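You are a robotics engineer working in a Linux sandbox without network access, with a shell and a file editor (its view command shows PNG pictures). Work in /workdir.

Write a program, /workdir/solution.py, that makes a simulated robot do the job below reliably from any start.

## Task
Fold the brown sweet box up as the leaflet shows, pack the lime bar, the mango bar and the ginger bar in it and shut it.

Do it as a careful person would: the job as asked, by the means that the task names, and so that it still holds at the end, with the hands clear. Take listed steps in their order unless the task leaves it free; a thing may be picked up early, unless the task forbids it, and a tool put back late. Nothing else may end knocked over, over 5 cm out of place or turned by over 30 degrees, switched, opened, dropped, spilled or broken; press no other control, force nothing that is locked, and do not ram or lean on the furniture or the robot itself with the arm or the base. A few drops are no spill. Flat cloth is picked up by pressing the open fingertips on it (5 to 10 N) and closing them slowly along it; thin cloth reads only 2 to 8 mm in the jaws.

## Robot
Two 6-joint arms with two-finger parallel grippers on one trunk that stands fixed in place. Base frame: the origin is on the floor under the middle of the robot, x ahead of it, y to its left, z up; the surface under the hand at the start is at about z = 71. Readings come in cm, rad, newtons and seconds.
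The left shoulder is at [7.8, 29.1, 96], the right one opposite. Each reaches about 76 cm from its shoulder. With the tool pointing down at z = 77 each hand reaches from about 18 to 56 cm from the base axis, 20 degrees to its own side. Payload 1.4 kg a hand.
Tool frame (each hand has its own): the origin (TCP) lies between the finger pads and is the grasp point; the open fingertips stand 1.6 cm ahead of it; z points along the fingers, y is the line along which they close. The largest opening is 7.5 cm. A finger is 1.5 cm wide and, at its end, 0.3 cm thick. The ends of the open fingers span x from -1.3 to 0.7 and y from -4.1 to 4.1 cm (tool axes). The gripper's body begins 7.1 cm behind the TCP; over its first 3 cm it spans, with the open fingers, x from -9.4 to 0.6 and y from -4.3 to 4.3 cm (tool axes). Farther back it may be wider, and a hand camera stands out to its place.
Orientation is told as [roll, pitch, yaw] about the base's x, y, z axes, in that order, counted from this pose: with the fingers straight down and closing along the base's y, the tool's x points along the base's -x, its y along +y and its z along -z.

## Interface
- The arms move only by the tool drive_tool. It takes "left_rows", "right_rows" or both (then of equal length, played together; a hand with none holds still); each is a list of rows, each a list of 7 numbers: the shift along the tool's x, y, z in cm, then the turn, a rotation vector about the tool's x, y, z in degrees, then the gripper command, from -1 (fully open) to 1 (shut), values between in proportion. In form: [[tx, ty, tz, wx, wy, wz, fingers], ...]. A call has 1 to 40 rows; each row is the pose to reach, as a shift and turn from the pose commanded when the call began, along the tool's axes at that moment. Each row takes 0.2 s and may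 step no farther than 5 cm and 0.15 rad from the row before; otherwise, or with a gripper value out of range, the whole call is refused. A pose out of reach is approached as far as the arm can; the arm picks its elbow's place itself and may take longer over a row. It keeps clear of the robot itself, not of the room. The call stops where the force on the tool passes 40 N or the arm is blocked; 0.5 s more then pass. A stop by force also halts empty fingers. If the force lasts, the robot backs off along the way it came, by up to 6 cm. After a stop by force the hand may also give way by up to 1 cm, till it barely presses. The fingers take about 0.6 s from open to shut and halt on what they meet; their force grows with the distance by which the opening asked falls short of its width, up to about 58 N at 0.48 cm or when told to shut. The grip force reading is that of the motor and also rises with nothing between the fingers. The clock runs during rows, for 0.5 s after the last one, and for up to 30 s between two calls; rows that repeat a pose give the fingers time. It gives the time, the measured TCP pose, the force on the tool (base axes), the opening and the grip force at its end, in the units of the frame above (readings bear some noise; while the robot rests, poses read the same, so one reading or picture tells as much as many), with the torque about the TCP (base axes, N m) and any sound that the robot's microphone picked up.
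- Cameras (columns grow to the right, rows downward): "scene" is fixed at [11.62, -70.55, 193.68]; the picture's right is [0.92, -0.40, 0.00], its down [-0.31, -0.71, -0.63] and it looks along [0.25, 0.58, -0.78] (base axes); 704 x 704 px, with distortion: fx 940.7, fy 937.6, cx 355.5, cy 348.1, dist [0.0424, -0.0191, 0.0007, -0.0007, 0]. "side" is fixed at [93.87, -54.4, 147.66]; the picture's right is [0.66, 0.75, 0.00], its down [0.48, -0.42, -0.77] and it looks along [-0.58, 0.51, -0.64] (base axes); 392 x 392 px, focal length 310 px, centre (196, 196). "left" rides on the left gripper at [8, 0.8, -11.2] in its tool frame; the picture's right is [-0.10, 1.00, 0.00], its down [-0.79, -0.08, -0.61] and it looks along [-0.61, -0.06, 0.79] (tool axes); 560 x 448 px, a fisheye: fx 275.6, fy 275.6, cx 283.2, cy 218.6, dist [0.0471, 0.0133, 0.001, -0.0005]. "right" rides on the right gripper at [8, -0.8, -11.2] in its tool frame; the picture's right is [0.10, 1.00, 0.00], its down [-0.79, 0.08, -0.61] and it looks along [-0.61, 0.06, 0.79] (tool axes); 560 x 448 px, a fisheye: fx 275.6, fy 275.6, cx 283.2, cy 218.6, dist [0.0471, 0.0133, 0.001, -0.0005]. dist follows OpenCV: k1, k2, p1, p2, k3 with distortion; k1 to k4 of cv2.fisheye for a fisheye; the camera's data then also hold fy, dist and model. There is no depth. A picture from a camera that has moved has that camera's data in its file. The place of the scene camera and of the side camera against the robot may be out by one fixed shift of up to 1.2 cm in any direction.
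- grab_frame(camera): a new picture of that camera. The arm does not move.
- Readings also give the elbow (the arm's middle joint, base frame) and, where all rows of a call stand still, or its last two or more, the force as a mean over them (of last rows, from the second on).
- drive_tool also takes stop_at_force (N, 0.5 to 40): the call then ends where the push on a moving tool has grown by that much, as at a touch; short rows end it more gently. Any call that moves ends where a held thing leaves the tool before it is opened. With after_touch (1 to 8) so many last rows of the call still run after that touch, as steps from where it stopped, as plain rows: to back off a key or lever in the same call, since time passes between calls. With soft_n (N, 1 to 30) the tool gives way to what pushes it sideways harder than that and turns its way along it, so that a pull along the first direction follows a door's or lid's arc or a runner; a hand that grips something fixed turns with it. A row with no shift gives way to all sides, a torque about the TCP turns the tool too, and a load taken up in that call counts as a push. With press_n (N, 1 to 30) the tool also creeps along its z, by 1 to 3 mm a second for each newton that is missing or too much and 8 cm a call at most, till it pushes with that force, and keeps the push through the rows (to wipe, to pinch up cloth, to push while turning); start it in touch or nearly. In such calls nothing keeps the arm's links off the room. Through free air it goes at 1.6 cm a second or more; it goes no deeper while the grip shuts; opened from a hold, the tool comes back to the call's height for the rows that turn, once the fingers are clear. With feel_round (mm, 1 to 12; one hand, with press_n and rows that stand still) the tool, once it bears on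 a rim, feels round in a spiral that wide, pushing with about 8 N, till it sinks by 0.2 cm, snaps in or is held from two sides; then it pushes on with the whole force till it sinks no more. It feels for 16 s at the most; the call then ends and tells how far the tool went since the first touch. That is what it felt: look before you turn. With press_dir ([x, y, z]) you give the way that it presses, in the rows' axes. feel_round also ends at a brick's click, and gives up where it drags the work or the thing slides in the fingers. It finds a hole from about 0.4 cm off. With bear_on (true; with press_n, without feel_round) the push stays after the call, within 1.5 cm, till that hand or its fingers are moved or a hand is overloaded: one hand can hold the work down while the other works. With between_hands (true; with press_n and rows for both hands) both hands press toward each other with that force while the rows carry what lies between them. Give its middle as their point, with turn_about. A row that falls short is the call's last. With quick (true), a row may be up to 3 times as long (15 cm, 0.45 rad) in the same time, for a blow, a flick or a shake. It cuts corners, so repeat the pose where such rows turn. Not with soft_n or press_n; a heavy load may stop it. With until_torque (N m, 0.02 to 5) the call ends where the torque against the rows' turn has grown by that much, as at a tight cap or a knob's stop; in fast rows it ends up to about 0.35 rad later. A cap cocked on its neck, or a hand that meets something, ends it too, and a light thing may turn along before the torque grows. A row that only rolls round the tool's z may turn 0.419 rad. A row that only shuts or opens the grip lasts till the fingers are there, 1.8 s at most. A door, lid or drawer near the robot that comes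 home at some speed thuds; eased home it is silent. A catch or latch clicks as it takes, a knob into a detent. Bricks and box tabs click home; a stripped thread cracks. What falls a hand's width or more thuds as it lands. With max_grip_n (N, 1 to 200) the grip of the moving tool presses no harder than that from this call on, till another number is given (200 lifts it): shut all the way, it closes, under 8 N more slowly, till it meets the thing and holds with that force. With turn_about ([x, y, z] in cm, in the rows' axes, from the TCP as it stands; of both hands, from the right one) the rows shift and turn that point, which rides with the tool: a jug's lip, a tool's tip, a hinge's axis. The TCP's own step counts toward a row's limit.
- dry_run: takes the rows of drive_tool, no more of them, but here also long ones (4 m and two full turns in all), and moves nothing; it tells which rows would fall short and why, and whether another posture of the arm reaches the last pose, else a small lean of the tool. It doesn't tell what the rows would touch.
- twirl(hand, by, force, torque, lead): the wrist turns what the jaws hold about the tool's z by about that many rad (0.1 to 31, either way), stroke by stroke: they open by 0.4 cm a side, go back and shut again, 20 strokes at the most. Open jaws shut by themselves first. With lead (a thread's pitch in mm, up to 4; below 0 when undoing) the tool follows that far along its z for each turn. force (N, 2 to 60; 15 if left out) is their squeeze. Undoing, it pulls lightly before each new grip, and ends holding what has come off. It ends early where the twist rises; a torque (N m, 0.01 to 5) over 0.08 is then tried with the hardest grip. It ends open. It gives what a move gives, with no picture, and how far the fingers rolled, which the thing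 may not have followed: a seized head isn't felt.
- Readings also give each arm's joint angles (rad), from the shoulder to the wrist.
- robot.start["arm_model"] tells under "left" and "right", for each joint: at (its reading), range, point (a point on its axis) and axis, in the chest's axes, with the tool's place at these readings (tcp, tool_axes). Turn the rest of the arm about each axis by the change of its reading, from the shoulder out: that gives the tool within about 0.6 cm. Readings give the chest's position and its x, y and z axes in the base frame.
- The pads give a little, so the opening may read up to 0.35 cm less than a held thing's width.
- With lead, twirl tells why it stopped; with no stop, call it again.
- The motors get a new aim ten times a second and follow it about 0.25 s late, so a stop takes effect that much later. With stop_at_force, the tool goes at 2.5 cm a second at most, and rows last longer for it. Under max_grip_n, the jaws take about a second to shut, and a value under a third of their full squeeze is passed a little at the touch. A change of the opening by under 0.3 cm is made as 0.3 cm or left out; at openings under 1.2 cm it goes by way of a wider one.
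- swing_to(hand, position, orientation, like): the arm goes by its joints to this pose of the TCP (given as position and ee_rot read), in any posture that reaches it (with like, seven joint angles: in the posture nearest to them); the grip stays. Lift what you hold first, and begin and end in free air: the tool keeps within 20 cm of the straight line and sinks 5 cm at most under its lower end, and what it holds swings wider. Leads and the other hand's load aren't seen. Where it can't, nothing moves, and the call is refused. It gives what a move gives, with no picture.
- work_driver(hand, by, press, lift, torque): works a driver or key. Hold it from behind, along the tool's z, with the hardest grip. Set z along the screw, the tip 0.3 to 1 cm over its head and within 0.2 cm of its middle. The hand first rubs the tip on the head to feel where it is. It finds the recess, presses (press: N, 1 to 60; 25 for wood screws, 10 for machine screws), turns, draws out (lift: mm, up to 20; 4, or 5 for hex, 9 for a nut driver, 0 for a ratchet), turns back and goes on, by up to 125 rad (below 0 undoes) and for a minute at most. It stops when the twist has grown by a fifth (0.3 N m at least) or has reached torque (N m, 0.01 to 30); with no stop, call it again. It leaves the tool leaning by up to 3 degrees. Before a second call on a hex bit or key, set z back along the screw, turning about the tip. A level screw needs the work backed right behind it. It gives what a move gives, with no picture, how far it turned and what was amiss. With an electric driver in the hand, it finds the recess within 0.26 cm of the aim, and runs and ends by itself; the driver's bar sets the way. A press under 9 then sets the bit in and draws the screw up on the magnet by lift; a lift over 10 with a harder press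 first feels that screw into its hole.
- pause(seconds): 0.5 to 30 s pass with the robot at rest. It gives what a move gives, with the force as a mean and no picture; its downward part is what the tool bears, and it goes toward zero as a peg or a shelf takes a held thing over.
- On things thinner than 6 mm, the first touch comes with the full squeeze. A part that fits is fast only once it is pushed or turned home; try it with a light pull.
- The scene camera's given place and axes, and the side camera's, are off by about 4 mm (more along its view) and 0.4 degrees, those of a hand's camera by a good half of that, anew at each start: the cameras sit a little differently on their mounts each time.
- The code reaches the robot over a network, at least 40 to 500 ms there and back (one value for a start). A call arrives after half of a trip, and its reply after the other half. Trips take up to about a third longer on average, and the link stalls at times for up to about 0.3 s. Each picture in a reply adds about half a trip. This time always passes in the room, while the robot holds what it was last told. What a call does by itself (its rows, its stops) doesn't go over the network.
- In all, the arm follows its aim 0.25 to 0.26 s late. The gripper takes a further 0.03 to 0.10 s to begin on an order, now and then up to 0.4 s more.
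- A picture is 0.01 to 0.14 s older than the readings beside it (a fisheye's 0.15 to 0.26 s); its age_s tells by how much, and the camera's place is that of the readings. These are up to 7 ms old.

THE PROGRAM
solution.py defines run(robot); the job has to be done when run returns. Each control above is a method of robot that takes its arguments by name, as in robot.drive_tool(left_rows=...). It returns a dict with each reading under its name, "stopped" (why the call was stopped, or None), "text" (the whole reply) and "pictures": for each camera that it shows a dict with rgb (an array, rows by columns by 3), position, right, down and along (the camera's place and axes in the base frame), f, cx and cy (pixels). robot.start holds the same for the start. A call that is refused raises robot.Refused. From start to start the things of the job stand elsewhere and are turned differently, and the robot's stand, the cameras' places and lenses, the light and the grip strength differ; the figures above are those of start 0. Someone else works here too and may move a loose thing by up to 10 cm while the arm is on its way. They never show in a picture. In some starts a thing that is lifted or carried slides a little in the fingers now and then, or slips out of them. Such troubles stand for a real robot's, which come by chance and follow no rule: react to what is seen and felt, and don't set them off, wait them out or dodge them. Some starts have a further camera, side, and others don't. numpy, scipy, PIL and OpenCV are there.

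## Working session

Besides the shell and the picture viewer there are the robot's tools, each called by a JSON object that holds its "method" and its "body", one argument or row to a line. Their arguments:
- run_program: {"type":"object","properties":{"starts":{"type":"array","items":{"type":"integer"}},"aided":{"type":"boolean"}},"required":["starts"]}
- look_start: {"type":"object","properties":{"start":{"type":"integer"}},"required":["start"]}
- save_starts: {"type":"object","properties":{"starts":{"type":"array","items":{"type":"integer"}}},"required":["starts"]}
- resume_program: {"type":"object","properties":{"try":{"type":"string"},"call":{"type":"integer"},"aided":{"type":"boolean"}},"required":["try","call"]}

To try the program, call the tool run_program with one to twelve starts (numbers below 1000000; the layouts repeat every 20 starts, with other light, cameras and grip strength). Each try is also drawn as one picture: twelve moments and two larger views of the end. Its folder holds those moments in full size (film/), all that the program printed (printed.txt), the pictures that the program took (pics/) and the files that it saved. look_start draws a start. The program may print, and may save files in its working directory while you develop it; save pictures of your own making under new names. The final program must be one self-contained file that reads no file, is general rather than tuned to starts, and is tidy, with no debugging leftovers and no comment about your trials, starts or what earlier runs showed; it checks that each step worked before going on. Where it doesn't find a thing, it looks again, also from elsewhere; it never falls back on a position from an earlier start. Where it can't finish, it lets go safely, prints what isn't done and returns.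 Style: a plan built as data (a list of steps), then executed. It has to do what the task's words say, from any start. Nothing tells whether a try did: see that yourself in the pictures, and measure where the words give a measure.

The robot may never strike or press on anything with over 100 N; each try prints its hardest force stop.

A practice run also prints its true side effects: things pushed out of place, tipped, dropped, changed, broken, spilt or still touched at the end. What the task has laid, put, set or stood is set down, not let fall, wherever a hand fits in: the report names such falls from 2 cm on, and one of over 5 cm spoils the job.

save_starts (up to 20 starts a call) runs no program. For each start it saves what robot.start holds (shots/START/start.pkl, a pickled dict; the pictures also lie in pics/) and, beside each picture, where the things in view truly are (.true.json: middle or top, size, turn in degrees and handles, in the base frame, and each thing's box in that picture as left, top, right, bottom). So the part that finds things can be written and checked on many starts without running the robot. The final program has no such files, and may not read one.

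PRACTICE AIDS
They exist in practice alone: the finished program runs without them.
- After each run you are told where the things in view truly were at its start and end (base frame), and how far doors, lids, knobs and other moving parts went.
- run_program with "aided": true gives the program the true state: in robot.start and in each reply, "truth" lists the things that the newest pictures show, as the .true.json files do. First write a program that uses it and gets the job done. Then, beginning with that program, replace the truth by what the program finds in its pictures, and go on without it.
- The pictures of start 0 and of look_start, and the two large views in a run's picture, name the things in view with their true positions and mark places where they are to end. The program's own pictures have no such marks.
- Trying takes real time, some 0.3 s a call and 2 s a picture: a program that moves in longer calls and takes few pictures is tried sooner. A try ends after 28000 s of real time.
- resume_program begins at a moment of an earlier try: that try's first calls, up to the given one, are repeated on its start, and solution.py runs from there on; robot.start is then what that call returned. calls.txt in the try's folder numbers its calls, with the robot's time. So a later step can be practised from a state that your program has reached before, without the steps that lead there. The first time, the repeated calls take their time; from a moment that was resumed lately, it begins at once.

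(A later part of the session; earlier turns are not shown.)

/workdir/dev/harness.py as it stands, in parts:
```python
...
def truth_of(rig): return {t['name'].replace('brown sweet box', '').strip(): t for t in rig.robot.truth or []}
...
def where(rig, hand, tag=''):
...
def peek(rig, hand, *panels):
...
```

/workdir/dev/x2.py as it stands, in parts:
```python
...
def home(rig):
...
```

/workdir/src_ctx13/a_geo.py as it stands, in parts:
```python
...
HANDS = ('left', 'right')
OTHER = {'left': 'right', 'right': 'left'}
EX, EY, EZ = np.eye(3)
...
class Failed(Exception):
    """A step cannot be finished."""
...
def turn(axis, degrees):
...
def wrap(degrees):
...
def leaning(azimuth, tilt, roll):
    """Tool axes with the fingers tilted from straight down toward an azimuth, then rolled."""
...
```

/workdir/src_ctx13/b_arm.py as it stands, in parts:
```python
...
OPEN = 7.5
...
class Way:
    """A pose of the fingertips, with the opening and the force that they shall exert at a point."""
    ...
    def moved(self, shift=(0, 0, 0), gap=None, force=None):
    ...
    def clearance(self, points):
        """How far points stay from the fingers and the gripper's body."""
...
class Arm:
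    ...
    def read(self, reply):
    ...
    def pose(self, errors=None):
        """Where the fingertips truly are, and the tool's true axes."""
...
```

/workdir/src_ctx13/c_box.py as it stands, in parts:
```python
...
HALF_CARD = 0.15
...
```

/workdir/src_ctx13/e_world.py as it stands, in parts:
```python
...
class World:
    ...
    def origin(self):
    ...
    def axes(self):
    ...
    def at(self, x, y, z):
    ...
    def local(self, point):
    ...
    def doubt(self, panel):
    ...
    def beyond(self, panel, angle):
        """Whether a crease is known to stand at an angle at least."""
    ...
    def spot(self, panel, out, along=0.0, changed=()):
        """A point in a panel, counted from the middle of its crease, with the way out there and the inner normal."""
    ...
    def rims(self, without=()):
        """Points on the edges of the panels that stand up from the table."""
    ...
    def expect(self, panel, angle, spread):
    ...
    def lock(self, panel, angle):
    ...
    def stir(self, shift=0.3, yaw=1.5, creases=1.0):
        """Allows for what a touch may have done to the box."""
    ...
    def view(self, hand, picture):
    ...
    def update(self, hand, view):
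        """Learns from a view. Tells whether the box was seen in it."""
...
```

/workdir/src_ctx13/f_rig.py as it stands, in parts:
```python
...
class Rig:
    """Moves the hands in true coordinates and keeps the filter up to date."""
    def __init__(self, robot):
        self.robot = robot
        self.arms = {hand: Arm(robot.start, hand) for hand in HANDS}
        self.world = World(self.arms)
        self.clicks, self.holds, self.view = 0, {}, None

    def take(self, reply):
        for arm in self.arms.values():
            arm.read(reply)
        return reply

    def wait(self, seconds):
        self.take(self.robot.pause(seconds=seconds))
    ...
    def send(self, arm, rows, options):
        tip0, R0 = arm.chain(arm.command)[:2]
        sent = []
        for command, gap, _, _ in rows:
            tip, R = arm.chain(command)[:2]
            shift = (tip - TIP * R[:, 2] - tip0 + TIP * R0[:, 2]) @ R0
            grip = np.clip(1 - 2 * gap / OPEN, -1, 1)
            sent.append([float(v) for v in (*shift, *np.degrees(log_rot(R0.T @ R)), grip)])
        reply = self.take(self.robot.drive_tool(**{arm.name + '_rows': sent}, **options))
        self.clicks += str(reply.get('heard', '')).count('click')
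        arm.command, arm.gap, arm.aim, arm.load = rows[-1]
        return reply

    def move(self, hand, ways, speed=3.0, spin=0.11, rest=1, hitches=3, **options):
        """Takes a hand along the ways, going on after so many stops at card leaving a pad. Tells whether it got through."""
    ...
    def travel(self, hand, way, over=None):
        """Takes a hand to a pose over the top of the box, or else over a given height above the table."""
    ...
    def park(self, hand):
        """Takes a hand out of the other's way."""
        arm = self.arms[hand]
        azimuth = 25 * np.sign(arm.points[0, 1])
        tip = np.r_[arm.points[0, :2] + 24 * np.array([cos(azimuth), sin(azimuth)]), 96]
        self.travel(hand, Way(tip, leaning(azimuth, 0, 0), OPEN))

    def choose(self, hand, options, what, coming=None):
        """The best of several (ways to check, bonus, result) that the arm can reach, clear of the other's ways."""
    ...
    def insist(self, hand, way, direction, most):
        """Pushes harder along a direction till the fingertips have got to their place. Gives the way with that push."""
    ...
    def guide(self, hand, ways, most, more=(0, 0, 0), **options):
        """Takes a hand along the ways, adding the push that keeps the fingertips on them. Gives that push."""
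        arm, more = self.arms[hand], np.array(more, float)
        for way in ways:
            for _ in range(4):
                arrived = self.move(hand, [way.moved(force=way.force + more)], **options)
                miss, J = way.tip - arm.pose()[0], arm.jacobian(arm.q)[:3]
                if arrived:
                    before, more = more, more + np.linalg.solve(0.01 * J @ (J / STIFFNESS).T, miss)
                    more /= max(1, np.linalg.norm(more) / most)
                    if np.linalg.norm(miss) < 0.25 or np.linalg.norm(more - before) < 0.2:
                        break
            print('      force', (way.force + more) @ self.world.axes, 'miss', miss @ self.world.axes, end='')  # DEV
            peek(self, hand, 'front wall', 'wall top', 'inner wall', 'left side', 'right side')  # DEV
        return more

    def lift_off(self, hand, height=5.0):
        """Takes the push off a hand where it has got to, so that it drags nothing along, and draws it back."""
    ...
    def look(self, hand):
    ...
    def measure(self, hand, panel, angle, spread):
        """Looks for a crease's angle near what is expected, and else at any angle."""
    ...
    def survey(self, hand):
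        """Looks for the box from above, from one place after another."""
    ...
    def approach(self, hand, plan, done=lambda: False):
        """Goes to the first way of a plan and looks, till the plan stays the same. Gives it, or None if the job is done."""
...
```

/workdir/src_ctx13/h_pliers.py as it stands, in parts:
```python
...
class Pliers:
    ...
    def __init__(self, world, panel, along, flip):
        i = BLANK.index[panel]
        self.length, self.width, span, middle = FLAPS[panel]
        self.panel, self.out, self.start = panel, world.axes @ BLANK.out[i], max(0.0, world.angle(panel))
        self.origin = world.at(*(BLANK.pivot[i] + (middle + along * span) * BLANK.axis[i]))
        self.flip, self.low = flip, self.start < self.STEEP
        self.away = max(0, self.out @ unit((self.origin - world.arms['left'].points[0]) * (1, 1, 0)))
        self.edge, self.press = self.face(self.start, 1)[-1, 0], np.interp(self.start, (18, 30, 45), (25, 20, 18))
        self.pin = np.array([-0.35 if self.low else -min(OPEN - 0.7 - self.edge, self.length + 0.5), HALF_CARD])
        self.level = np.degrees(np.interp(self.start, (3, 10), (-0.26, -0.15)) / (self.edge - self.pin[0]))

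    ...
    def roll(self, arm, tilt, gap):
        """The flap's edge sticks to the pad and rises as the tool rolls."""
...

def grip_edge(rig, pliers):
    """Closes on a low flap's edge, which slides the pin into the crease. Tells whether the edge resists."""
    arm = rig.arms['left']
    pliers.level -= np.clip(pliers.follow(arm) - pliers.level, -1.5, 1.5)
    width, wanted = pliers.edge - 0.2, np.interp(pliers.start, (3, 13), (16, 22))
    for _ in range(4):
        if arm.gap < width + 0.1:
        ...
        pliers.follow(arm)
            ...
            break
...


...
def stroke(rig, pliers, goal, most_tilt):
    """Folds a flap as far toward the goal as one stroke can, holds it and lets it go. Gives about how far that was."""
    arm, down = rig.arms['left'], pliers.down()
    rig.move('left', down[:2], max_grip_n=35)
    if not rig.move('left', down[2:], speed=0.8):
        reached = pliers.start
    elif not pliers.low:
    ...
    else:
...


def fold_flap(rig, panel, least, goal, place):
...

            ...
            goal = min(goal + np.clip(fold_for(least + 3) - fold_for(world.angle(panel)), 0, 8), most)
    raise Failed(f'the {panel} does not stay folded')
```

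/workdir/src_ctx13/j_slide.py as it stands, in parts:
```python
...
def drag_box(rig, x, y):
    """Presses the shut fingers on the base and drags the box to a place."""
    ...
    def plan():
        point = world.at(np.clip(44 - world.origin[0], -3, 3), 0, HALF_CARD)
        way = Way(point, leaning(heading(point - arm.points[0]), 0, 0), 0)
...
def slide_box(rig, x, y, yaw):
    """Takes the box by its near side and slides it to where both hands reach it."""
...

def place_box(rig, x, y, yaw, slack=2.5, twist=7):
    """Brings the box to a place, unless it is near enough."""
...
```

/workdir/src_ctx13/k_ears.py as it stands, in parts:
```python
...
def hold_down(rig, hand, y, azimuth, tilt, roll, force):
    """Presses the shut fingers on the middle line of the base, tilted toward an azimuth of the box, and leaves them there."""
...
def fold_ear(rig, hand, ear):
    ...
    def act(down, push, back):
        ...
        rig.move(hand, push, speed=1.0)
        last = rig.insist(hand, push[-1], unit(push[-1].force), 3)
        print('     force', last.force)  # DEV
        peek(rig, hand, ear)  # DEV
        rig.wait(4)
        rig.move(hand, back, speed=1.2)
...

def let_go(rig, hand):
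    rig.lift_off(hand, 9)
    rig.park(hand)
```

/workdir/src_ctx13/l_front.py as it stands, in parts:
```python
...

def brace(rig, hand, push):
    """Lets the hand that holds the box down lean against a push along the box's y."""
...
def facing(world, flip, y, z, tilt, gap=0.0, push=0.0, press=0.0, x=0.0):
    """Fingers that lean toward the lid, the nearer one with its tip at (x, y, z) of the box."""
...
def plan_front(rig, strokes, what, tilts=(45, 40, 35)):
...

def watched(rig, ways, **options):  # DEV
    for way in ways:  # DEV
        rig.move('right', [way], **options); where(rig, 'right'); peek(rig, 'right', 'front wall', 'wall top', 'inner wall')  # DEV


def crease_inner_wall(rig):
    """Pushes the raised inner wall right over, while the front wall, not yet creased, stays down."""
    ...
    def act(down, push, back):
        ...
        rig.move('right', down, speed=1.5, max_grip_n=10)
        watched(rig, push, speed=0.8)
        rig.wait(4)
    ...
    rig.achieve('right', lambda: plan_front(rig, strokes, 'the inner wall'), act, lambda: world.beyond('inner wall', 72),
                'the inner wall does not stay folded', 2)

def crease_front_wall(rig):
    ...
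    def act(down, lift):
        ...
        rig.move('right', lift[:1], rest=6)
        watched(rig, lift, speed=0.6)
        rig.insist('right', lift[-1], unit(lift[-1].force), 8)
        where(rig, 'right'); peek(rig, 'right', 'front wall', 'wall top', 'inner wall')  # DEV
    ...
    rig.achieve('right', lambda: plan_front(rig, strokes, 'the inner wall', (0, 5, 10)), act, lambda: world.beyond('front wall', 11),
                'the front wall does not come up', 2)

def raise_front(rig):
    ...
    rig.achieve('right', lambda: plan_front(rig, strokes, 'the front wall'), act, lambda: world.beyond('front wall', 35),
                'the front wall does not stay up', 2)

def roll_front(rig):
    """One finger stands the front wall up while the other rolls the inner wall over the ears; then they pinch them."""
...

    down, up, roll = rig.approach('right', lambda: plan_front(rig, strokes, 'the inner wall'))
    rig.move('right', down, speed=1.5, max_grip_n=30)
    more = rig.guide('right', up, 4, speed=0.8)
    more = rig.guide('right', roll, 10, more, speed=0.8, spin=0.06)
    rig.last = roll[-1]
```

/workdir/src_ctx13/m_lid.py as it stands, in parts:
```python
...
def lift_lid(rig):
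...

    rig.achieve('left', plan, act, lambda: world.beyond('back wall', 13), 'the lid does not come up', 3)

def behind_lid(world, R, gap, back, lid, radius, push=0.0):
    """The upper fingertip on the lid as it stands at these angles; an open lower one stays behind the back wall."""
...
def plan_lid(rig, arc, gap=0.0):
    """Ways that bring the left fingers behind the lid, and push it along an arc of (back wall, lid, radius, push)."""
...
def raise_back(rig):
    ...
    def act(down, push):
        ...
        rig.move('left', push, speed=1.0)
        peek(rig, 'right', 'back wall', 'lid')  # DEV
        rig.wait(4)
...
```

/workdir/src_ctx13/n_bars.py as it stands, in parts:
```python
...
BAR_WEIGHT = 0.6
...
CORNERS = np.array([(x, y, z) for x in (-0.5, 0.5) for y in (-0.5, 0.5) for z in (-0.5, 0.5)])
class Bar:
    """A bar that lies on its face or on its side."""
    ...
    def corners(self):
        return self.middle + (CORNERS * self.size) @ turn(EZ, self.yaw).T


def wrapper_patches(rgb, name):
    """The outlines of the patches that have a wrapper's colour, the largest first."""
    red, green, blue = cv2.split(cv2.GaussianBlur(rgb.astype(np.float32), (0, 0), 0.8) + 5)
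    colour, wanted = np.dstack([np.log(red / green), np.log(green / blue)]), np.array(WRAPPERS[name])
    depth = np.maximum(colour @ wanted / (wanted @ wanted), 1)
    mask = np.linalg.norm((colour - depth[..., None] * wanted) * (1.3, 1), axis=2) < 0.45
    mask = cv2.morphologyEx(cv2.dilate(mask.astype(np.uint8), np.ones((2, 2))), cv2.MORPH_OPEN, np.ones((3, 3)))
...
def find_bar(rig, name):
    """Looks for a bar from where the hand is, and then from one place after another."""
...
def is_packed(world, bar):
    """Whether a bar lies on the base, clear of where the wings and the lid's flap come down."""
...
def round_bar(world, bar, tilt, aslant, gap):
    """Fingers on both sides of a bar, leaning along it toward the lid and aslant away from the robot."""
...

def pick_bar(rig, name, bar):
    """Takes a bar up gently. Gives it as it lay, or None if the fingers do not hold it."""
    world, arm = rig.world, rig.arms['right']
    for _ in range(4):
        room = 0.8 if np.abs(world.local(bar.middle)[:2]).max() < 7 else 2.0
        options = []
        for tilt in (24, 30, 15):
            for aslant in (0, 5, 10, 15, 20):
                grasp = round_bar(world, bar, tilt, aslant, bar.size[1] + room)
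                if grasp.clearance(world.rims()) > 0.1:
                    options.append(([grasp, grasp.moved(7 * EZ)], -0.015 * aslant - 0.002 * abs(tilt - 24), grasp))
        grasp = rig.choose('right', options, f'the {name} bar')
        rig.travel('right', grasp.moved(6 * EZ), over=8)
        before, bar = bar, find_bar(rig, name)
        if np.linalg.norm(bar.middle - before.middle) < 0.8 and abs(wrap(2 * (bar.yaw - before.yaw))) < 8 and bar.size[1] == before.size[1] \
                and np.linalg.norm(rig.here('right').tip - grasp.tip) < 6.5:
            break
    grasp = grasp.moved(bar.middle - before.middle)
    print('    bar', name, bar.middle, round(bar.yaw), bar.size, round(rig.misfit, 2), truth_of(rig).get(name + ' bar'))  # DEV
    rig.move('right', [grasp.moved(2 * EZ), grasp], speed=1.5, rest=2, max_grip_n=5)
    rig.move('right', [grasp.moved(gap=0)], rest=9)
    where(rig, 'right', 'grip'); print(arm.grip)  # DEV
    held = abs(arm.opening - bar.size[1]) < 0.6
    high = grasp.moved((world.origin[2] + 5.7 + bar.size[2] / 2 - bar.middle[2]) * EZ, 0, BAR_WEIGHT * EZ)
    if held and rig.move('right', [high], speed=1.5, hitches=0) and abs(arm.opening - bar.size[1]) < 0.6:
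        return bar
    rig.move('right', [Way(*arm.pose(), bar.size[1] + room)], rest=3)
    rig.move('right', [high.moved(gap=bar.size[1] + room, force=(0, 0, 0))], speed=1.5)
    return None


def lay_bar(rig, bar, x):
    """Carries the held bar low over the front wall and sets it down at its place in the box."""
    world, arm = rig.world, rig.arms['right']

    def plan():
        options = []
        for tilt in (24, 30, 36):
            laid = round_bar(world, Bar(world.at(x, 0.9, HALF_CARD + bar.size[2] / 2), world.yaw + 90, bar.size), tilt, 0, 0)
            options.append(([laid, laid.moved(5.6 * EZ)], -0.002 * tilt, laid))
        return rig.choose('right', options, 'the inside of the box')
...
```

```bash
cd /workdir && python3 - <<'EOF'
import re
def sub(f,a,b,n=1):
    s=open(f).read(); assert s.count(a)>=1,(f,a); 
    if n==1: assert s.count(a)==1,(f,a,s.count(a))
    open(f,'w').write(s.replace(a,b))
# rig
sub('src/f_rig.py',"""            arm.read(reply)
        return reply
""","""            arm.read(reply)
        self.clicks += str(reply.get('heard', '')).count('click')
        return reply
""")
sub('src/f_rig.py',"""        self.clicks += str(reply.get('heard', '')).count('click')
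        arm.command, arm.gap""","""        arm.command, arm.gap""")
sub('src/f_rig.py',"""        self.clicks, self.holds, self.view = 0, {}, None""","""        self.clicks, self.holds, self.view, self.packed = 0, {}, None, []""")
sub('src/f_rig.py',"""        self.travel(hand, Way(tip, leaning(azimuth, 0, 0), OPEN))
""","""        if np.linalg.norm(arm.pose()[0] - tip) > 4:
            self.travel(hand, Way(tip, leaning(azimuth, 0, 0), OPEN))
""")
sub('src/f_rig.py',"""            print('      force', (way.force + more) @ self.world.axes, 'miss', miss @ self.world.axes, end='')  # DEV
            peek(self, hand, 'front wall', 'wall top', 'inner wall', 'left side', 'right side')  # DEV
""","""            print('      force', (way.force + more) @ self.world.axes, 'miss', miss @ self.world.axes, end=''); peek(self, hand)  # DEV
""")
# pliers
sub('src/h_pliers.py',"""def grip_edge(rig, pliers):""",'''def set_down(rig, pliers):
    """Presses the pin on the card, touching down anew where it lands aside. Tells whether it bears."""
    arm, down, shift = rig.arms['left'], pliers.down(), 0
    rig.move('left', down[:2], max_grip_n=35)
    for _ in range(3 * pliers.low):
        shift += (down[1].tip - arm.pose()[0]) @ pliers.out
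        rig.move('left', [way.moved(shift * pliers.out) for way in down[1:3]], speed=0.8)
        print('     touch', round(shift, 2), round((arm.pose()[0] - down[2].tip) @ pliers.out, 2))  # DEV
        if abs((arm.pose()[0] - down[2].tip) @ pliers.out) < 0.25:
            break
    return rig.move('left', [way.moved(shift * pliers.out) for way in down[2:]], speed=0.8)


def grip_edge(rig, pliers):''')
sub('src/h_pliers.py',"""    arm, down = rig.arms['left'], pliers.down()
    rig.move('left', down[:2], max_grip_n=35)
    if not rig.move('left', down[2:], speed=0.8):
""","""    arm = rig.arms['left']
    if not set_down(rig, pliers):
""")
sub('src/h_pliers.py',"""-0.35 if self.low""","""-0.4 if self.low""")
sub('src/j_slide.py',"np.clip(44 - world.origin[0], -3, 3)","np.clip(44 - world.origin[0], -3, 1.5)")
s=open('src/j_slide.py').read()
s=s[:s.index('def place_box')]+'''def stands_at(world, x, y, yaw, slack=2.2, twist=6):
    return world.origin[0] > x - 1.3 and np.linalg.norm((x, y) - world.origin[:2]) < slack and abs(yaw - world.yaw) < twist


def place_box(rig, x, y, yaw, *slack):
    """Brings the box to a place, unless it is near enough."""
    if stands_at(rig.world, x, y, yaw, *slack):
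        return
    rig.park('right')
    if rig.world.angle('left side') > 65:
        slide_box(rig, x, y, yaw)
    else:
        drag_box(rig, x, y)
'''
open('src/j_slide.py','w').write(s)
s=open('src/k_ears.py').read()
s=s[:s.index('\n\ndef let_go')]
s=s.replace("        print('     force', last.force)  # DEV\n        peek(rig, hand, ear)  # DEV\n","        peek(rig, hand)  # DEV\n").replace("last = rig.insist","rig.insist")
open('src/k_ears.py','w').write(s)
# front
s=open('src/l_front.py').read()
a=s.index('def watched'); b=s.index('def crease_inner_wall')
s=s[:a]+s[b:]
s=s.replace("watched(rig, push, speed=0.8)","rig.move('right', push, speed=0.7, rest=3)\n        where(rig, 'right'); peek(rig, 'right')  # DEV").replace("watched(rig, lift, speed=0.6)","rig.move('right', lift, speed=0.5, rest=3)")
s=s.replace("peek(rig, 'right', 'front wall', 'wall top', 'inner wall')","peek(rig, 'right')")
s=s.replace("does not stay folded', 2)","does not stay folded')").replace("does not come up', 2)","does not come up')").replace("does not stay up', 2)","does not stay up')")
a=s.index("    down, up, roll = rig.approach")
s=s[:a]+'''    down, up, roll = rig.approach('right', lambda: plan_front(rig, strokes, 'the inner wall'))
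    rig.move('right', down, speed=1.5, max_grip_n=30)
    more = rig.guide('right', up, 4, speed=0.8)
    rig.guide('right', roll, 10, more, speed=0.8, spin=0.06)
    where(rig, 'right', 'rolled'); peek(rig, 'right')  # DEV
    return np.sign(roll[-1].R[:, 1] @ world.axes[:, 1])


def pinch_aside(rig, flip):
    """Slides the pinching fingers along the rolled wall, out of the left hand's way. Tells whether they still hold it."""
    world, arm = rig.world, rig.arms['right']

    def pinching(x, lean):
        way = facing(world, flip, -7.2, 1.8, 0, 1.1, x=x)
        return Way(way.tip, turn(world.axes[:, 1], -lean) @ way.R, 1.8)

    rig.move('right', [pinching(0, 0)], rest=3, max_grip_n=6)
    rig.guide('right', [pinching(-2, 20), pinching(-3.5, 40)], 4, speed=0.8, spin=0.06)
    rig.move('right', [Way(*arm.pose(), 0)], rest=7)
    where(rig, 'right', 'pinch'); peek(rig, 'right')  # DEV
    return 0.7 < arm.opening < 1.7


def press_ridge(rig, y):
    """Presses the rolled wall's ridge down between the loosened right jaws, which then pinch the tabs into their slots."""
    world, left, right = rig.world, rig.arms['left'], rig.arms['right']

    def ridge(y, z):
        options = [Way(world.at(5.5, y, z), leaning(world.yaw - 90, tilt, -45), 0) for tilt in (25, 30, 35)]
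        return rig.choose('left', [([way], -0.2 * k, way) for k, way in enumerate(options)], 'the top of the front wall')

    def jaws(gap, **options):
        rig.move('right', [pinch.moved((gap - 0.9) / 2 * world.axes[:, 1], gap)], rest=4, **options)

    rig.travel('left', ridge(-4.5, 8.2))
    rig.look('left')
    rig.guide('left', [ridge(y, 6.7)], 2, speed=0.8)
    rig.look('left')
    way, pinch = ridge(y, 5.0), Way(*right.pose(), 0)
    aside = rig.guide('left', [way.moved(0.7 * EZ)], 2, speed=0.8) * (1, 1, 0)
    rig.move('left', [way.moved(force=aside - 3 * EZ)], speed=0.8, rest=3)
    jaws(1.5)
    jaws(2.2)
    for force in (7, 11, 15, 19, 22, 25, 28):
        arrived = rig.move('left', [way.moved(force=aside - force * (EZ + 0.06 * world.axes[:, 1]))], speed=0.8, rest=2)
        where(rig, 'left', force); peek(rig, 'left')  # DEV
        if not arrived or world.local(left.pose()[0])[2] < 4.5:
            break
    jaws(1.8, max_grip_n=30)
    jaws(0.5)
    rig.lift_off('left', 6)
    rig.move('right', [pinch], rest=3, max_grip_n=8)
    where(rig, 'right', 'latched'); peek(rig, 'right')  # DEV


def latch_front(rig):
    """Rolls the front wall over the ears till its tabs click home."""
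    world, clicks = rig.world, rig.clicks
    if pinch_aside(rig, roll_front(rig)):
        rig.lift_off('left', 6)
        for panel, angle in {**LATCHED, 'wall top': 56, 'inner wall': 121}.items():
            world.expect(panel, angle, 1.5)
        for y in (-6.7, -6.95, -6.5):
            world.stir(0.6, 2, 0.5)
            press_ridge(rig, y)
            if rig.clicks > clicks:
                break
    if 'left' in rig.holds:
        rig.lift_off('left', 6)
    rig.park('left')
    gap = 4 if rig.clicks > clicks else OPEN
    rig.move('right', [Way(*rig.arms['right'].pose(), gap)], rest=4)
    rig.lift_off('right', 8)
    rig.park('right')
    world.stir(0.6, 2)
    if rig.clicks > clicks:
        for panel, angle in LATCHED.items():
            world.lock(panel, angle)
    else:
        for panel, angle in SPRUNG.items():
            world.expect(panel, angle, 6)
    rig.survey('left')
    if not world.beyond('front wall', 84):
        raise Failed('the tabs of the front wall do not click home')
'''
s=s.replace('''def brace(rig''','''LATCHED = {'front wall': 89.5, 'wall top': 78, 'inner wall': 101, 'left side': 88.7, 'right side': 88.7,
           'left front ear': 89.6, 'right front ear': 89.6}
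SPRUNG = {'front wall': 53, 'wall top': 28, 'inner wall': 78, 'left side': 81, 'right side': 80}


def brace(rig''',1)
s=s.replace("rig.guide('right', roll, 10, more, speed=0.8, spin=0.06)\n    where","rig.guide('right', roll, 10, more, speed=0.8, spin=0.06)\n    where")
open('src/l_front.py','w').write(s)
sub('src/m_lid.py',"peek(rig, 'right', 'back wall', 'lid')","peek(rig, 'right')")
sub('src/m_lid.py',"does not come up', 3)","does not come up')")
sub('src/m_lid.py',"does not stay up', 2)","does not stay up')")
EOF
grep -n "lift_off\|arrived" src/l_front.py | head; cut -c1-200 runs/070_start1/out.txt | tail -62
```

```text
91:        rig.lift_off('right', 6.5)
189:        arrived = rig.move('left', [way.moved(force=aside - force * (EZ + 0.06 * world.axes[:, 1]))], speed=0.8, rest=2)
191:        if not arrived or world.local(left.pose()[0])[2] < 4.5:
195:    rig.lift_off('left', 6)
204:        rig.lift_off('left', 6)
213:        rig.lift_off('left', 6)
217:    rig.lift_off('right', 8)
     l tip [-1.55  4.95  5.38] z [ 0.31 -0.53 -0.79] dq [ 0.1  0.   0.1 -0.   0.3  0.1] gap 7.5
 ([42.6, 11.3], 0)    #1194 true {'lf': 84.6, 'bw': 89.4, 'lid': 64.4, 'lbe': 89.5, 'rbe': 89.5}
      force [-0.02  2.61 -1.26] miss [ 0.   -0.18 -0.09]    #1197 true {'lf': 94.0, 'wt': 77.7, 'lbe': 89.4, 'iw': 101.2, 'fw': 89.5, 'rbe': 89.4, 'ls': 89.1}
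     r tip [-0.   -5.72  8.68] z [ 0.01  0.72 -0.7 ] dq [ 0.1 -0.1  0.6 -1.5 -0.   0.2] gap 0.0
 ([42.6, 11.2], 0)    #1199 true {'lf': 94.0, 'bw': 88.2, 'lid': 65.5, 'lbe': 89.4, 'rbe': 89.4}
      force [ 0.78 -2.75  0.27] miss [0.02 0.02 0.04]    #1200 true {'lf': 93.9, 'wt': 77.7, 'lbe': 89.4, 'iw': 101.2, 'fw': 89.5, 'rbe': 89.4, 'ls': 89.1}
     l tip [-1.5   4.97  5.42] z [ 0.31 -0.53 -0.79] dq [ 0.2 -0.1 -0.   0.   0.4  0.1] gap 7.5
 ([42.6, 11.2], 0)    #1202 true {'lf': 93.9, 'bw': 87.9, 'lid': 65.5, 'lbe': 89.4, 'rbe': 89.4}
      force [ 0.06  3.68 -0.96] miss [-0.   -0.04 -0.01]    #1204 true {'lf': 104.2, 'wt': 77.7, 'lbe': 89.4, 'iw': 101.2, 'fw': 89.5, 'rbe': 89.4, 'ls': 89.1}
     r tip [ 0.   -5.4   8.38] z [ 0.01  0.71 -0.7 ] dq [ 0.1 -0.2  0.7 -1.2  0.1  0.4] gap 0.0
 ([42.7, 11.2], 0)    #1206 true {'lf': 104.2, 'bw': 87.6, 'lid': 65.7, 'lbe': 89.4, 'rbe': 89.4}
      force [ 0.59 -2.84  0.49] miss [-0.05  0.02  0.01]    #1208 true {'lf': 104.2, 'wt': 77.7, 'lbe': 89.4, 'iw': 101.2, 'fw': 89.5, 'rbe': 89.4, 'ls': 89.1}
     l tip [-1.43  4.97  5.45] z [ 0.31 -0.53 -0.79] dq [ 0.1 -0.1  0.  -0.2  0.3  0.2] gap 7.5
 ([42.7, 11.2], 0)    #1210 true {'lf': 104.2, 'bw': 87.5, 'lid': 65.5, 'lbe': 89.4, 'rbe': 89.4}
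      force [ 0.28  3.35 -0.58] miss [ 0.15 -0.12 -0.09]    #1211 true {'lf': 105.3, 'wt': 77.7, 'lbe': 89.4, 'iw': 101.2, 'fw': 89.5, 'rbe': 89.4, 'ls': 89.1}
     r tip [-0.15 -5.5   7.76] z [ 0.    0.72 -0.7 ] dq [ 0.1 -0.2  0.7 -1.4 -0.3  0.3] gap 0.0
 ([42.7, 11.2], 0)    #1213 true {'lf': 105.3, 'bw': 87.5, 'lid': 65.5, 'lbe': 89.4, 'rbe': 89.4}
      force [ 1.86 -4.11 -3.09] miss [-0.06  0.03 -0.22]    #1216 true {'lf': 105.3, 'wt': 77.7, 'lbe': 89.4, 'iw': 101.2, 'fw': 89.5, 'rbe': 89.3, 'ls': 89.1}
     l tip [-1.42  4.95  5.34] z [ 0.31 -0.53 -0.79] dq [ 0.1 -0.2 -0.4  0.6  0.1  0.1] gap 7.5
 ([42.7, 11.2], 0)    #1218 true {'lf': 105.3, 'bw': 87.4, 'lid': 65.9, 'lbe': 89.4, 'rbe': 89.3}
      force [ 0.38  2.84 -0.16] miss [ 0.06 -0.17 -0.14]    #1219 true {'lf': 105.9, 'wt': 77.7, 'lbe': 89.4, 'iw': 101.2, 'fw': 89.5, 'rbe': 89.3, 'ls': 89.1}
     r tip [-0.06 -5.59  7.11] z [ 0.    0.72 -0.7 ] dq [ 0.1 -0.1  0.5 -1.3 -0.3  0.3] gap 0.0
 ([42.7, 11.2], 0)    #1221 true {'lf': 106.0, 'bw': 87.5, 'lid': 65.9, 'lbe': 89.4, 'rbe': 89.4}
      force [ 1.49 -4.01 -3.67] miss [-0.18  0.01 -0.1 ]    #1224 true {'lf': 106.0, 'wt': 77.7, 'lid': 70.1, 'lbe': 89.3, 'iw': 101.2, 'fw': 89.5, 'rbe': 89.3, 'ls': 89.1}
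     l tip [-1.3   4.93  4.91] z [ 0.31 -0.53 -0.79] dq [ 0.2 -0.1 -0.3  0.   0.4  0.1] gap 7.5
 ([42.7, 11.2], 0)    #1226 true {'lf': 106.0, 'bw': 87.1, 'lid': 70.1, 'lbe': 89.3, 'rbe': 89.3}
      force [0.35 2.36 0.08] miss [-0.02 -0.16 -0.1 ]    #1228 true {'lf': 104.5, 'wt': 77.7, 'iw': 101.2, 'fw': 89.5, 'lid': 71.2, 'lbe': 89.3, 'rbe': 89.3, 'ls': 89.1}
     r tip [ 0.02 -5.71  6.36] z [ 0.01  0.72 -0.69] dq [ 0.1 -0.2  1.  -2.3 -0.   0.4] gap 0.0
 ([42.7, 11.2], 0)    #1230 true {'lf': 104.5, 'bw': 86.6, 'lid': 71.3, 'lbe': 89.3, 'rbe': 89.3}
      force [-1.12 -2.62 -1.53] miss [-0.31 -0.03  0.03]    #1234 true {'lf': 101.8, 'wt': 77.7, 'iw': 101.2, 'lbe': 89.2, 'fw': 89.5, 'lid': 76.7, 'rbe': 89.2, 'ls': 89.1}
     l tip [-1.17  4.95  4.48] z [ 0.31 -0.53 -0.79] dq [ 0.2  0.2 -0.5 -0.1  0.3 -0.1] gap 7.5
 ([42.7, 11.2], 0)    #1236 true {'lf': 101.8, 'bw': 85.5, 'lbe': 89.2, 'lid': 76.7, 'rbe': 89.2}
      force [0.24 2.39 0.61] miss [-0.04 -0.1  -0.04]    #1238 true {'lf': 102.1, 'wt': 77.7, 'iw': 101.2, 'fw': 89.5, 'lbe': 89.2, 'lid': 76.9, 'rbe': 89.2, 'ls': 89.1}
     r tip [ 0.04 -5.83  5.58] z [ 0.    0.72 -0.7 ] dq [-0.   0.   0.6 -1.6 -0.3  0.1] gap 0.0
 ([42.7, 11.2], 0)    #1240 true {'lf': 102.1, 'bw': 85.5, 'lbe': 89.2, 'lid': 76.9, 'rbe': 89.2}
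      force [-2.32 -2.55 -2.76] miss [-0.23  0.01 -0.11]    #1244 true {'lf': 102.1, 'wt': 77.7, 'iw': 101.2, 'fw': 89.5, 'lbe': 89.2, 'lid': 77.7, 'rbe': 89.2, 'ls': 89.1}
     l tip [-1.25  4.89  4.32] z [ 0.31 -0.53 -0.79] dq [ 0.2 -0.  -0.5  0.2  0.2 -0.4] gap 7.5
 ([42.7, 11.2], 0)    #1246 true {'lf': 102.1, 'bw': 85.6, 'lbe': 89.2, 'lid': 77.7, 'rbe': 89.2}
      force [-2.11 -2.25 -4.58] miss [ 0.04 -0.09  0.02]    #1247 true {'wt': 77.7, 'lf': 99.0, 'iw': 101.2, 'fw': 89.5, 'lbe': 89.3, 'lid': 82.7, 'rbe': 89.2, 'ls': 89.1}
     l tip [-1.52  4.95  3.77] z [ 0.3  -0.53 -0.79] dq [ 0.1  0.  -0.5  0.9  0.5 -0.4] gap 7.5
 ([42.6, 11.4], 0)    #1249 true {'lf': 98.4, 'bw': 86.3, 'lbe': 89.3, 'lid': 82.7, 'rbe': 89.2}
     r tip [-0.3  -9.69  8.74] z [ 0.    0.71 -0.7 ] dq [ 0.1 -0.1  1.  -0.9 -0.   0.4] gap 0.0
 ([42.6, 11.4], 0)    #1253 true {'bw': 86.4, 'lbe': 89.3, 'lid': 83.7, 'lf': 91.8, 'rbe': 89.3}
     l tip [-3.44  8.74  9.77] z [ 0.31 -0.52 -0.8 ] dq [ 0.1 -0.3 -0.4 -0.   0.1  0.1] gap 7.5
 ([42.5, 11.3], 0)    #1257 true {'lf': 91.8, 'lbe': 89.3, 'bw': 86.4, 'lid': 83.7, 'rbe': 89.3}
  #1259 r 0.85/135 box 40.8 11.1 -13 err(-1.7 -0.2 0.1 -1 t0) lbe 84/89 rbe 84/89 bw 86/86 lid 85/84 lf 96~4/92
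== press @1261 t=2076.8
  #1264 r 0.75/106 box 40.7 11.1 -12 err(-1.8 -0.2 0.1 -0 t0) lf 96~4/92
     r tip [-0.43 -4.68  4.81] z [-0.01  0.7  -0.71] dq [ 0.1 -0.3  1.2 -0.5 -0.1  0.1] gap 0.0
 ([42.5, 11.4], 0)    #1267 true {'lf': 86.1, 'lid': 93.7, 'bw': 87.8}
[ 0.  0. -2.]     r tip [-0.43 -4.68  4.8 ] z [-0.01  0.7  -0.71] dq [ 0.1 -0.3  1.2 -0.5 -0.1  0.1] gap 0.0
 ([42.5, 11.3], 0)    #1269 true {'lf': 86.0, 'lid': 93.7, 'bw': 87.8}
[ 0.  0. -2.]     r tip [-0.43 -4.68  4.8 ] z [-0.01  0.7  -0.71] dq [ 0.1 -0.3  1.2 -0.5 -0.1  0.1] gap 0.0
 ([42.5, 11.3], 0)    #1271 true {'lf': 86.0, 'lid': 93.8, 'bw': 87.8}
[ 0.  0. -2.]     r tip [-0.43 -4.68  4.79] z [-0.01  0.7  -0.71] dq [ 0.1 -0.3  1.2 -0.6 -0.1  0.1] gap 0.0
 ([42.5, 11.3], 0)    #1273 true {'lf': 86.0, 'lid': 93.8, 'bw': 87.8}
     r tip [-0.61 -9.26  9.16] z [-0.01  0.71 -0.71] dq [-0.3 -0.2  1.  -0.5 -0.4  0.1] gap 0.0
 ([42.5, 11.3], 0)    #1279 true {'lf': 85.6, 'lid': 94.2}
     r tip [-0.6  -9.29  9.18] z [-0.01  0.71 -0.71] dq [-0.3 -0.3  1.  -0.5 -0.4  0. ] gap 0.0
 ([42.5, 11.3], 0)    #1282 true {'lf': 85.6, 'lid': 94.2}
  #1284 r 0.80/134 box 40.7 11.1 -12 err(-1.8 -0.2 0.1 -0 t0) lid 91/94 lf 88/86 rlw 84/88
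== done @1285 t=2121.0
```

```bash
cd /workdir && cat > src/o_shut.py <<'EOF'


# ---------------------------------------------------------------- shutting the box

TUCKED = 106


def on_flap(world, R, lid, flap, push=0.0):
    """Shut fingertips on the outer face of the lid's flap."""
    point, _, normal = world.spot('lid flap', 2.9, changed={'lid': lid, 'lid flap': flap})
    return Way(point - 0.35 * normal, R, 0, push * normal)


def tuck_in(rig):
    """The left hand lowers the lid and backs the box up, while the right one pushes the flap in behind the front wall."""
    world, across = rig.world, rig.world.axes[:, 1]
    arc = [(58, 12, 11.5, 0.6), (72, 15, 10.5, 1), (86, 20, 9.5, 1.5), (90, 35, 8, 1.8), (90, 50, 6.2, 2.2), (90, 62, 6, 2.4)]

    def strokes(flip, tilt):
        return [[facing(world, flip, y, z, tilt) for y, z in ((-10, 6), (-7.7, 3.5), (-11, 4), (-11, 10), (-5.7, 5.5))]]

    def backing(lid, push, against):
        way = behind_lid(world, lower[0].R, OPEN, 89, lid, 9, push)
        return way.moved(force=way.force - against * across)

    fence, = rig.approach('right', lambda: plan_front(rig, strokes, 'the front wall'))
    rig.move('right', fence[1:2], speed=1.0, max_grip_n=10)
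    down, lower = rig.approach('left', lambda: plan_lid(rig, arc, OPEN))
    rig.move('left', down, speed=1.5)
    rig.move('left', lower, speed=1.0)
    left, right = rig.guide('left', lower[-1:], 2, speed=0.8), np.zeros(3)
    rig.move('right', fence[2:4], speed=1.5)
    world.stir(0.3, 1)
    world.expect('back wall', 89, 1)
    world.expect('lid', 63, 6)
    rig.look('right')
    start, rest = world.angle('lid'), world.angle('lid flap')
    rig.move('right', [on_flap(world, fence[0].R, start, rest - 25)], speed=1.2)
    steps = [(start, flap) for flap in np.linspace(rest + 5, TUCKED, 5)] + [(lid, TUCKED) for lid in np.linspace(start, 74.5, 5)[1:]]
    for lid, flap in steps:
        force = np.clip(flap - rest, 5, 38) / 6
        right = rig.guide('right', [on_flap(world, fence[0].R, lid, flap, force)], 4, right, speed=0.7)
        left = rig.guide('left', [backing(lid, 2.4, 0.6 * force)], 4, left, speed=0.7)
    rig.guide('left', [backing(79, 4, 3)], 5, left, speed=0.7)
    rig.move('left', [backing(79, 4, 0)], speed=1.0)
    here = Way(*rig.arms['right'].pose(), 0)
    rig.move('right', [here.moved(-height * here.R[:, 2]) for height in (1, 5)], speed=1.0)
    rig.lift_off('left', 7)
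    world.stir(0.5, 2)
    world.expect('back wall', 85, 3)
    world.expect('lid flap', 94, 5)
    rig.measure('right', 'lid', 82, 6)
    rig.park('left')


def press_lid(rig):
    """Presses the lid home by its front edge."""
    world = rig.world

    def strokes(flip, tilt):
        _, y, z = world.local(world.spot('lid', 11.8)[0])
        return [[facing(world, flip, y, z + 2.5, tilt), facing(world, flip, -4.4, 4.95, tilt, press=3)]]

    ways, = rig.approach('right', lambda: plan_front(rig, strokes, 'the lid'))
    rig.move('right', ways, speed=0.8, max_grip_n=10)
    rig.insist('right', ways[-1], -EZ, 12)
    where(rig, 'right', 'pressed'); peek(rig, 'right')  # DEV
    rig.wait(4)
    rig.lift_off('right', 7)
    rig.wait(3)
    world.stir(0.3, 1)
    world.expect('back wall', 87.5, 1)
    world.expect('lid flap', 87, 2)
    rig.measure('right', 'lid', 92, 5)


def shut_box(rig):
    world = rig.world

    def lowered():
        return world.angle('back wall') + world.angle('lid')

    for _ in range(3):
        if lowered() < 160:
            tuck_in(rig)
        if lowered() >= 160:
            press_lid(rig)
        if lowered() > 175 and world.doubt('lid') < 4:
            return
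    raise Failed('the lid does not stay shut')
EOF
cat > src/p_plan.py <<'EOF'


# ---------------------------------------------------------------- the plan

def find_box(rig):
    rig.world.update('left', rig.world.view('left', rig.robot.start['pictures']['left']))
    rig.survey('left')


# Places of the box: x, y, yaw, and for the first one how far it may be off.
IN_REACH, FOR_SIDES, FOR_FRONT, FOR_LID = (46, 17.5, 0, 8, 90), (40.5, 17.5, -10), (40, 10.5, -10), (42, 11.5, -13)
# How the idle hand holds the base down: y in the box, azimuth, tilt, roll, force.
FROM_FRONT, FROM_BEHIND, FAR_BEHIND, BY_MIDDLE = (-2.5, 75, 36, 90, 14), (2.5, -90, 33, 180, 20), (4.2, -90, 38, 180, 14), (1, 75, 36, 90, 14)

Step = namedtuple('Step', 'what hand action arguments place hold', defaults=((), None, None))

PLAN = [
    Step('find the blank', 'left', find_box),
    Step('fold the left side up', 'left', fold_flap, ('left side', 77, 141, IN_REACH)),
    Step('fold the right side up', 'left', fold_flap, ('right side', 77, 141, FOR_SIDES)),
    Step('start the crease of the inner wall', 'left', fold_flap, ('inner wall', 25, 59, FOR_SIDES)),
    Step('look with the right hand', 'right', Rig.survey, ('right',), FOR_SIDES),
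    Step('fold the left back ear in', 'left', fold_ear, ('left', 'left back ear'), FOR_SIDES, FROM_FRONT),
    Step('fold the right back ear in', 'left', fold_ear, ('left', 'right back ear'), FOR_SIDES, FROM_FRONT),
    Step('fold the left front ear in', 'right', fold_ear, ('right', 'left front ear'), FOR_SIDES, FROM_BEHIND),
    Step('fold the right front ear in', 'right', fold_ear, ('right', 'right front ear'), FOR_SIDES, FROM_BEHIND),
    Step('crease the inner wall', 'right', crease_inner_wall, (), FOR_SIDES, FROM_BEHIND),
    Step('crease the front wall', 'right', crease_front_wall, (), FOR_SIDES, FROM_BEHIND),
    Step('fold the front wall up', 'right', raise_front, (), FOR_SIDES, FROM_BEHIND),
    Step('roll the front wall into its slots', 'right', latch_front, (), FOR_FRONT, FAR_BEHIND),
    Step('fold the right wing in', 'left', fold_flap, ('right lid wing', 85, 166, FOR_LID)),
    Step('fold the left wing in', 'left', fold_flap, ('left lid wing', 85, 166, FOR_LID)),
    Step('fold the flap of the lid in', 'left', fold_flap, ('lid flap', 54, 113, FOR_LID)),
    Step('crease the back wall', 'left', lift_lid, (), FOR_LID, BY_MIDDLE),
    Step('fold the back wall up', 'left', raise_back, (), FOR_LID, BY_MIDDLE),
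    Step('pack the lime bar', 'right', pack_bar, ('lime', 4.4), FOR_LID),
    Step('pack the mango bar', 'right', pack_bar, ('mango', 0), FOR_LID),
    Step('pack the ginger bar', 'right', pack_bar, ('ginger', -4.4), FOR_LID),
    Step('shut the box', 'right', shut_box, (), FOR_LID),
]


def prepare(rig, step, before):
    """Brings the box to its place for a step, and the idle hand to its post."""
    idle = OTHER[step.hand]
    if rig.holds and step.hold == before.hold:
        return
    for holder in list(rig.holds):
        rig.park(OTHER[holder])
        rig.lift_off(holder, 9)
    if step.place:
        place_box(rig, *step.place)
    if step.hold:
        rig.park(step.hand)
        hold_down(rig, idle, *step.hold)
    else:
        rig.park(idle)


def clear_hands(rig):
    """Lets go of the card, draws both hands back and parks them."""
    for hand in sorted(HANDS, key=lambda hand: hand in rig.holds):
        arm = rig.arms[hand]
        with suppress(Failed, rig.robot.Refused):
            if arm.grip > 2 and arm.opening > 0.2:
                rig.move(hand, [Way(*arm.pose(), min(arm.opening + 2, OPEN))], rest=3)
            if arm.pose()[0][2] < rig.world.origin[2] + 6:
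                rig.lift_off(hand, 8)
        rig.holds.pop(hand, None)
        with suppress(Failed, rig.robot.Refused):
            rig.park(hand)


def carry_out(rig, step, before):
    """Does a step. After a failure it clears the hands, looks at the box anew and sets it straight. Tells whether it worked."""
    for attempt in range(3):
        try:
            if attempt > 0:
                rig.world.stir(1, 4, 3)
                rig.survey('left')
                if step.place:
                    place_box(rig, *step.place, 1.2, 4)
            prepare(rig, step, before)
            step.action(rig, *step.arguments)
            return True
        except (Failed, rig.robot.Refused) as trouble:
            print(f'{step.what}: {trouble}')
            clear_hands(rig)
    return False


def run(robot):
    rig = Rig(robot)
    for number, step in enumerate(PLAN):
        if not carry_out(rig, step, PLAN[number - 1]):
            print('Not done:', '; '.join(left.what for left in PLAN[number:]))
            return
        print('Done:', step.what)
    clear_hands(rig)
EOF
python3 - <<'EOF'
def sub(f,a,b):
    s=open(f).read(); assert s.count(a)==1,(f,a,s.count(a)); open(f,'w').write(s.replace(a,b))
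sub('src/a_geo.py','import re\n','import re\nfrom collections import namedtuple\nfrom contextlib import suppress\n')
s=open('src/n_bars.py').read()
a=s.index('def pick_bar')
s=s[:a]+'''def pick_bar(rig, name, bar):
    """Takes a bar up gently. Gives it as it lay and the grasp, or None if the fingers do not hold it."""
    world, arm = rig.world, rig.arms['right']
    for _ in range(4):
        room = 0.8 if np.abs(world.local(bar.middle)[:2]).max() < 7 else 2.0
        options = []
        for tilt in (24, 30, 15):
            for aslant in (0, 5, 10, 15, 20):
                grasp = round_bar(world, bar, tilt, aslant, bar.size[1] + room)
                if grasp.clearance(world.rims()) > 0.1:
                    options.append(([grasp, grasp.moved(7 * EZ)], -0.015 * aslant - 0.002 * abs(tilt - 24), grasp))
        grasp = rig.choose('right', options, f'the {name} bar')
        rig.travel('right', grasp.moved(6 * EZ), over=8)
        before, bar = bar, find_bar(rig, name)
        if bar.lies_like(before) and np.linalg.norm(rig.here('right').tip - grasp.tip) < 6.5:
            break
    else:
        return None
    grasp = grasp.moved(bar.middle - before.middle)
    print('    bar', name, bar.middle, round(bar.yaw), bar.size, round(rig.misfit, 2), truth_of(rig).get(name + ' bar', {}).get('centre'))  # DEV
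    rig.move('right', [grasp.moved(2 * EZ), grasp], speed=1.5, rest=2, max_grip_n=5)
    rig.move('right', [grasp.moved(gap=0)], rest=9)
    where(rig, 'right', 'grip'); print(arm.grip)  # DEV
    high = grasp.moved((world.origin[2] + 5.7 + bar.size[2] / 2 - bar.middle[2]) * EZ, 0, BAR_WEIGHT * EZ)
    if bar.fills(arm) and rig.move('right', [high], speed=1.5, hitches=0) and bar.fills(arm):
        return bar, grasp
    rig.move('right', [Way(*arm.pose(), bar.size[1] + room)], rest=3)
    rig.move('right', [high.moved(gap=bar.size[1] + room, force=(0, 0, 0))], speed=1.5)
    return None


def plan_laying(rig, bar, x):
    world, options = rig.world, []
    for tilt in (24, 30, 36):
        laid = round_bar(world, Bar(world.at(x, 0.9, HALF_CARD + bar.size[2] / 2), world.yaw + 90, bar.size), tilt, 0, 0)
        options.append(([laid, laid.moved(5.6 * EZ)], -0.002 * tilt, laid))
    return rig.choose('right', options, 'the inside of the box')


def set_bar_down(rig, bar, laid):
    """Lowers the held bar to a place, lets it go and draws the fingers up."""
    arm, more = rig.arms['right'], np.zeros(3)
    if bar.fills(arm):
        rig.move('right', [laid.moved(5.6 * EZ, 0, BAR_WEIGHT * EZ)], speed=1.5, hitches=0)
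        more = rig.guide('right', [laid.moved(2.2 * EZ, 0, BAR_WEIGHT * EZ)], 1.5, speed=1.5, hitches=0) * (1, 1, 0)
        rig.move('right', [laid.moved(-0.1 * EZ, 0, more - 0.5 * EZ)], speed=0.7, rest=2, hitches=0)
        where(rig, 'right', 'laid')  # DEV
    here = Way(*arm.pose(), bar.size[1] + 0.5, more)
    rig.move('right', [here], rest=4)
    rig.move('right', [here.moved((laid.tip[2] + height - here.tip[2]) * EZ) for height in (2, 7)], speed=1.2)


def lay_bar(rig, bar, grasp, x):
    """Carries the held bar low over the front wall and lays it in the box, or else back where it lay."""
    arm = rig.arms['right']
    arm.carried = CORNERS * (11, 4.2, 2.6) @ turn(EY, 24).T
    try:
        laid = plan_laying(rig, bar, x)
        for _ in range(3):
            held = rig.move('right', [laid.moved(5.6 * EZ, force=BAR_WEIGHT * EZ)], speed=2.0, hitches=0)
            rig.look('right')
            before, laid = laid, plan_laying(rig, bar, x)
            if not held or np.linalg.norm(laid.tip - before.tip) < 1.5:
                break
    except Failed:
        laid = grasp
        raise
    finally:
        arm.carried = None
        set_bar_down(rig, bar, laid)
        rig.world.stir(0.15, 0.7)


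def pack_bar(rig, name, x):
    """Packs a bar at an x of the box, or farther to the left where the one before needs the room."""
    x = np.clip(min([x] + [other - 4.35 for other in rig.packed]), x - 0.6, x)
    for _ in range(5):
        bar = find_bar(rig, name)
        print('    seen', name, rig.world.local(bar.middle), round(wrap(bar.yaw - rig.world.yaw)), round(rig.misfit, 2), truth_of(rig).get(name + ' bar', {}).get('centre'))  # DEV
        if is_packed(rig.world, bar):
            rig.packed.append(rig.world.local(bar.middle)[0])
            return
        held = pick_bar(rig, name, bar)
        if held:
            lay_bar(rig, *held, x)
    raise Failed(f'the {name} bar is not in the box')
'''
s=s.replace('''        return self.middle + (CORNERS * self.size) @ turn(EZ, self.yaw).T
''','''        return self.middle + (CORNERS * self.size) @ turn(EZ, self.yaw).T

    def lies_like(self, other):
        return np.linalg.norm(self.middle - other.middle) < 0.8 and abs(wrap(2 * (self.yaw - other.yaw))) < 8 and self.size[1] == other.size[1]

    def fills(self, arm):
        """Whether the jaws stand as wide as the bar is."""
        return abs(arm.opening - self.size[1]) < 0.6
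''')
open('src/n_bars.py','w').write(s)
EOF
grep -n "seen\|bar \|laid\|grip" runs/070_start1/out.txt | cut -c1-220 | head -20
```

```text
47:    seen lime [  1.98 -23.52   1.19] 102 0.16 {'name': 'lime bar', 'centre': [40.9, -11.4, 74.7], 'size': [9.6, 3.6, 1.7], 'yaw': -91.0, 'tilt': 0, 'foot_top_z': [73.9, 75.6]}
49:    bar lime [ 38.95 -11.28  74.18] 90 [9.6 3.6 1.7] 0.05 {'name': 'lime bar', 'centre': [40.9, -11.4, 74.7], 'size': [9.6, 3.6, 1.7], 'yaw': -91.0, 'tilt': 0, 'foot_top_z': [73.9, 75.6]}
50:    grip r tip [  2.08 -23.08   1.18] z [-0.09  0.4  -0.91] dq [-0.  -0.5  0.7 -0.1 -0.2  0.2] gap 3.59
53:    laid r tip [3.77 0.5  0.69] z [-0.01  0.49 -0.87] dq [ 0.1 -1.2  2.5 -0.9 -0.   0.3] gap 3.59
55:    seen lime [3.65 0.19 1.19] 90 0.1 {'name': 'lime bar', 'centre': [46.9, 11.3, 74.1], 'size': [9.6, 3.6, 1.7], 'yaw': -103.0, 'tilt': 0, 'foot_top_z': [73.3, 75.0]}
59:    seen mango [ 10.34 -21.49   0.92] 102 0.13 {'name': 'mango bar', 'centre': [48.9, -11.4, 74.7], 'size': [9.6, 3.6, 1.7], 'yaw': -91.0, 'tilt': 0, 'foot_top_z': [73.9, 75.6]}
61:    bar mango [ 47.04 -11.49  74.07] 90 [9.6 3.6 1.7] 0.08 {'name': 'mango bar', 'centre': [48.9, -11.4, 74.7], 'size': [9.6, 3.6, 1.7], 'yaw': -91.0, 'tilt': 0, 'foot_top_z': [73.9, 75.6]}
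62:    grip r tip [  9.88 -21.43   0.92] z [-0.09  0.4  -0.91] dq [-0.1 -0.4  0.8 -0.1 -0.3  0. ] gap 3.59
65:    laid r tip [-0.63  0.31  0.57] z [-0.01  0.39 -0.92] dq [ 0.2 -0.9  2.  -0.1 -0.3  0.3] gap 3.59
67:    seen mango [-0.65 -0.01  1.1 ] 91 0.08 {'name': 'mango bar', 'centre': [42.6, 12.1, 74.1], 'size': [9.6, 3.6, 1.7], 'yaw': -102.0, 'tilt': 0, 'foot_top_z': [73.3, 75.0]}
71:    seen ginger [ 18.48 -19.69   1.08] 101 0.11 {'name': 'ginger bar', 'centre': [56.9, -11.5, 74.7], 'size': [9.6, 3.6, 1.7], 'yaw': -91.0, 'tilt': 0, 'foot_top_z': [73.9, 75.6]}
73:    bar ginger [ 55.14 -11.63  74.14] 90 [9.6 3.6 1.7] 0.07 {'name': 'ginger bar', 'centre': [56.9, -11.5, 74.7], 'size': [9.6, 3.6, 1.7], 'yaw': -91.0, 'tilt': 0, 'foot_top_z': [73.9, 75.6]}
74:    grip r tip [ 17.9  -19.7    0.72] z [-0.09  0.4  -0.91] dq [-0.  -0.3  0.8  0.1 -0.4  0. ] gap 3.59
77:    laid r tip [-4.64  0.58  0.81] z [-0.    0.4  -0.92] dq [ 0.2 -0.8  1.4 -0.4  0.   0.4] gap 3.57
79:    seen ginger [-4.42  0.61  1.01] 91 0.08 {'name': 'ginger bar', 'centre': [38.6, 13.1, 74.1], 'size': [9.6, 3.6, 1.7], 'yaw': -103.0, 'tilt': 0, 'foot_top_z': [73.3, 75.0]}
```

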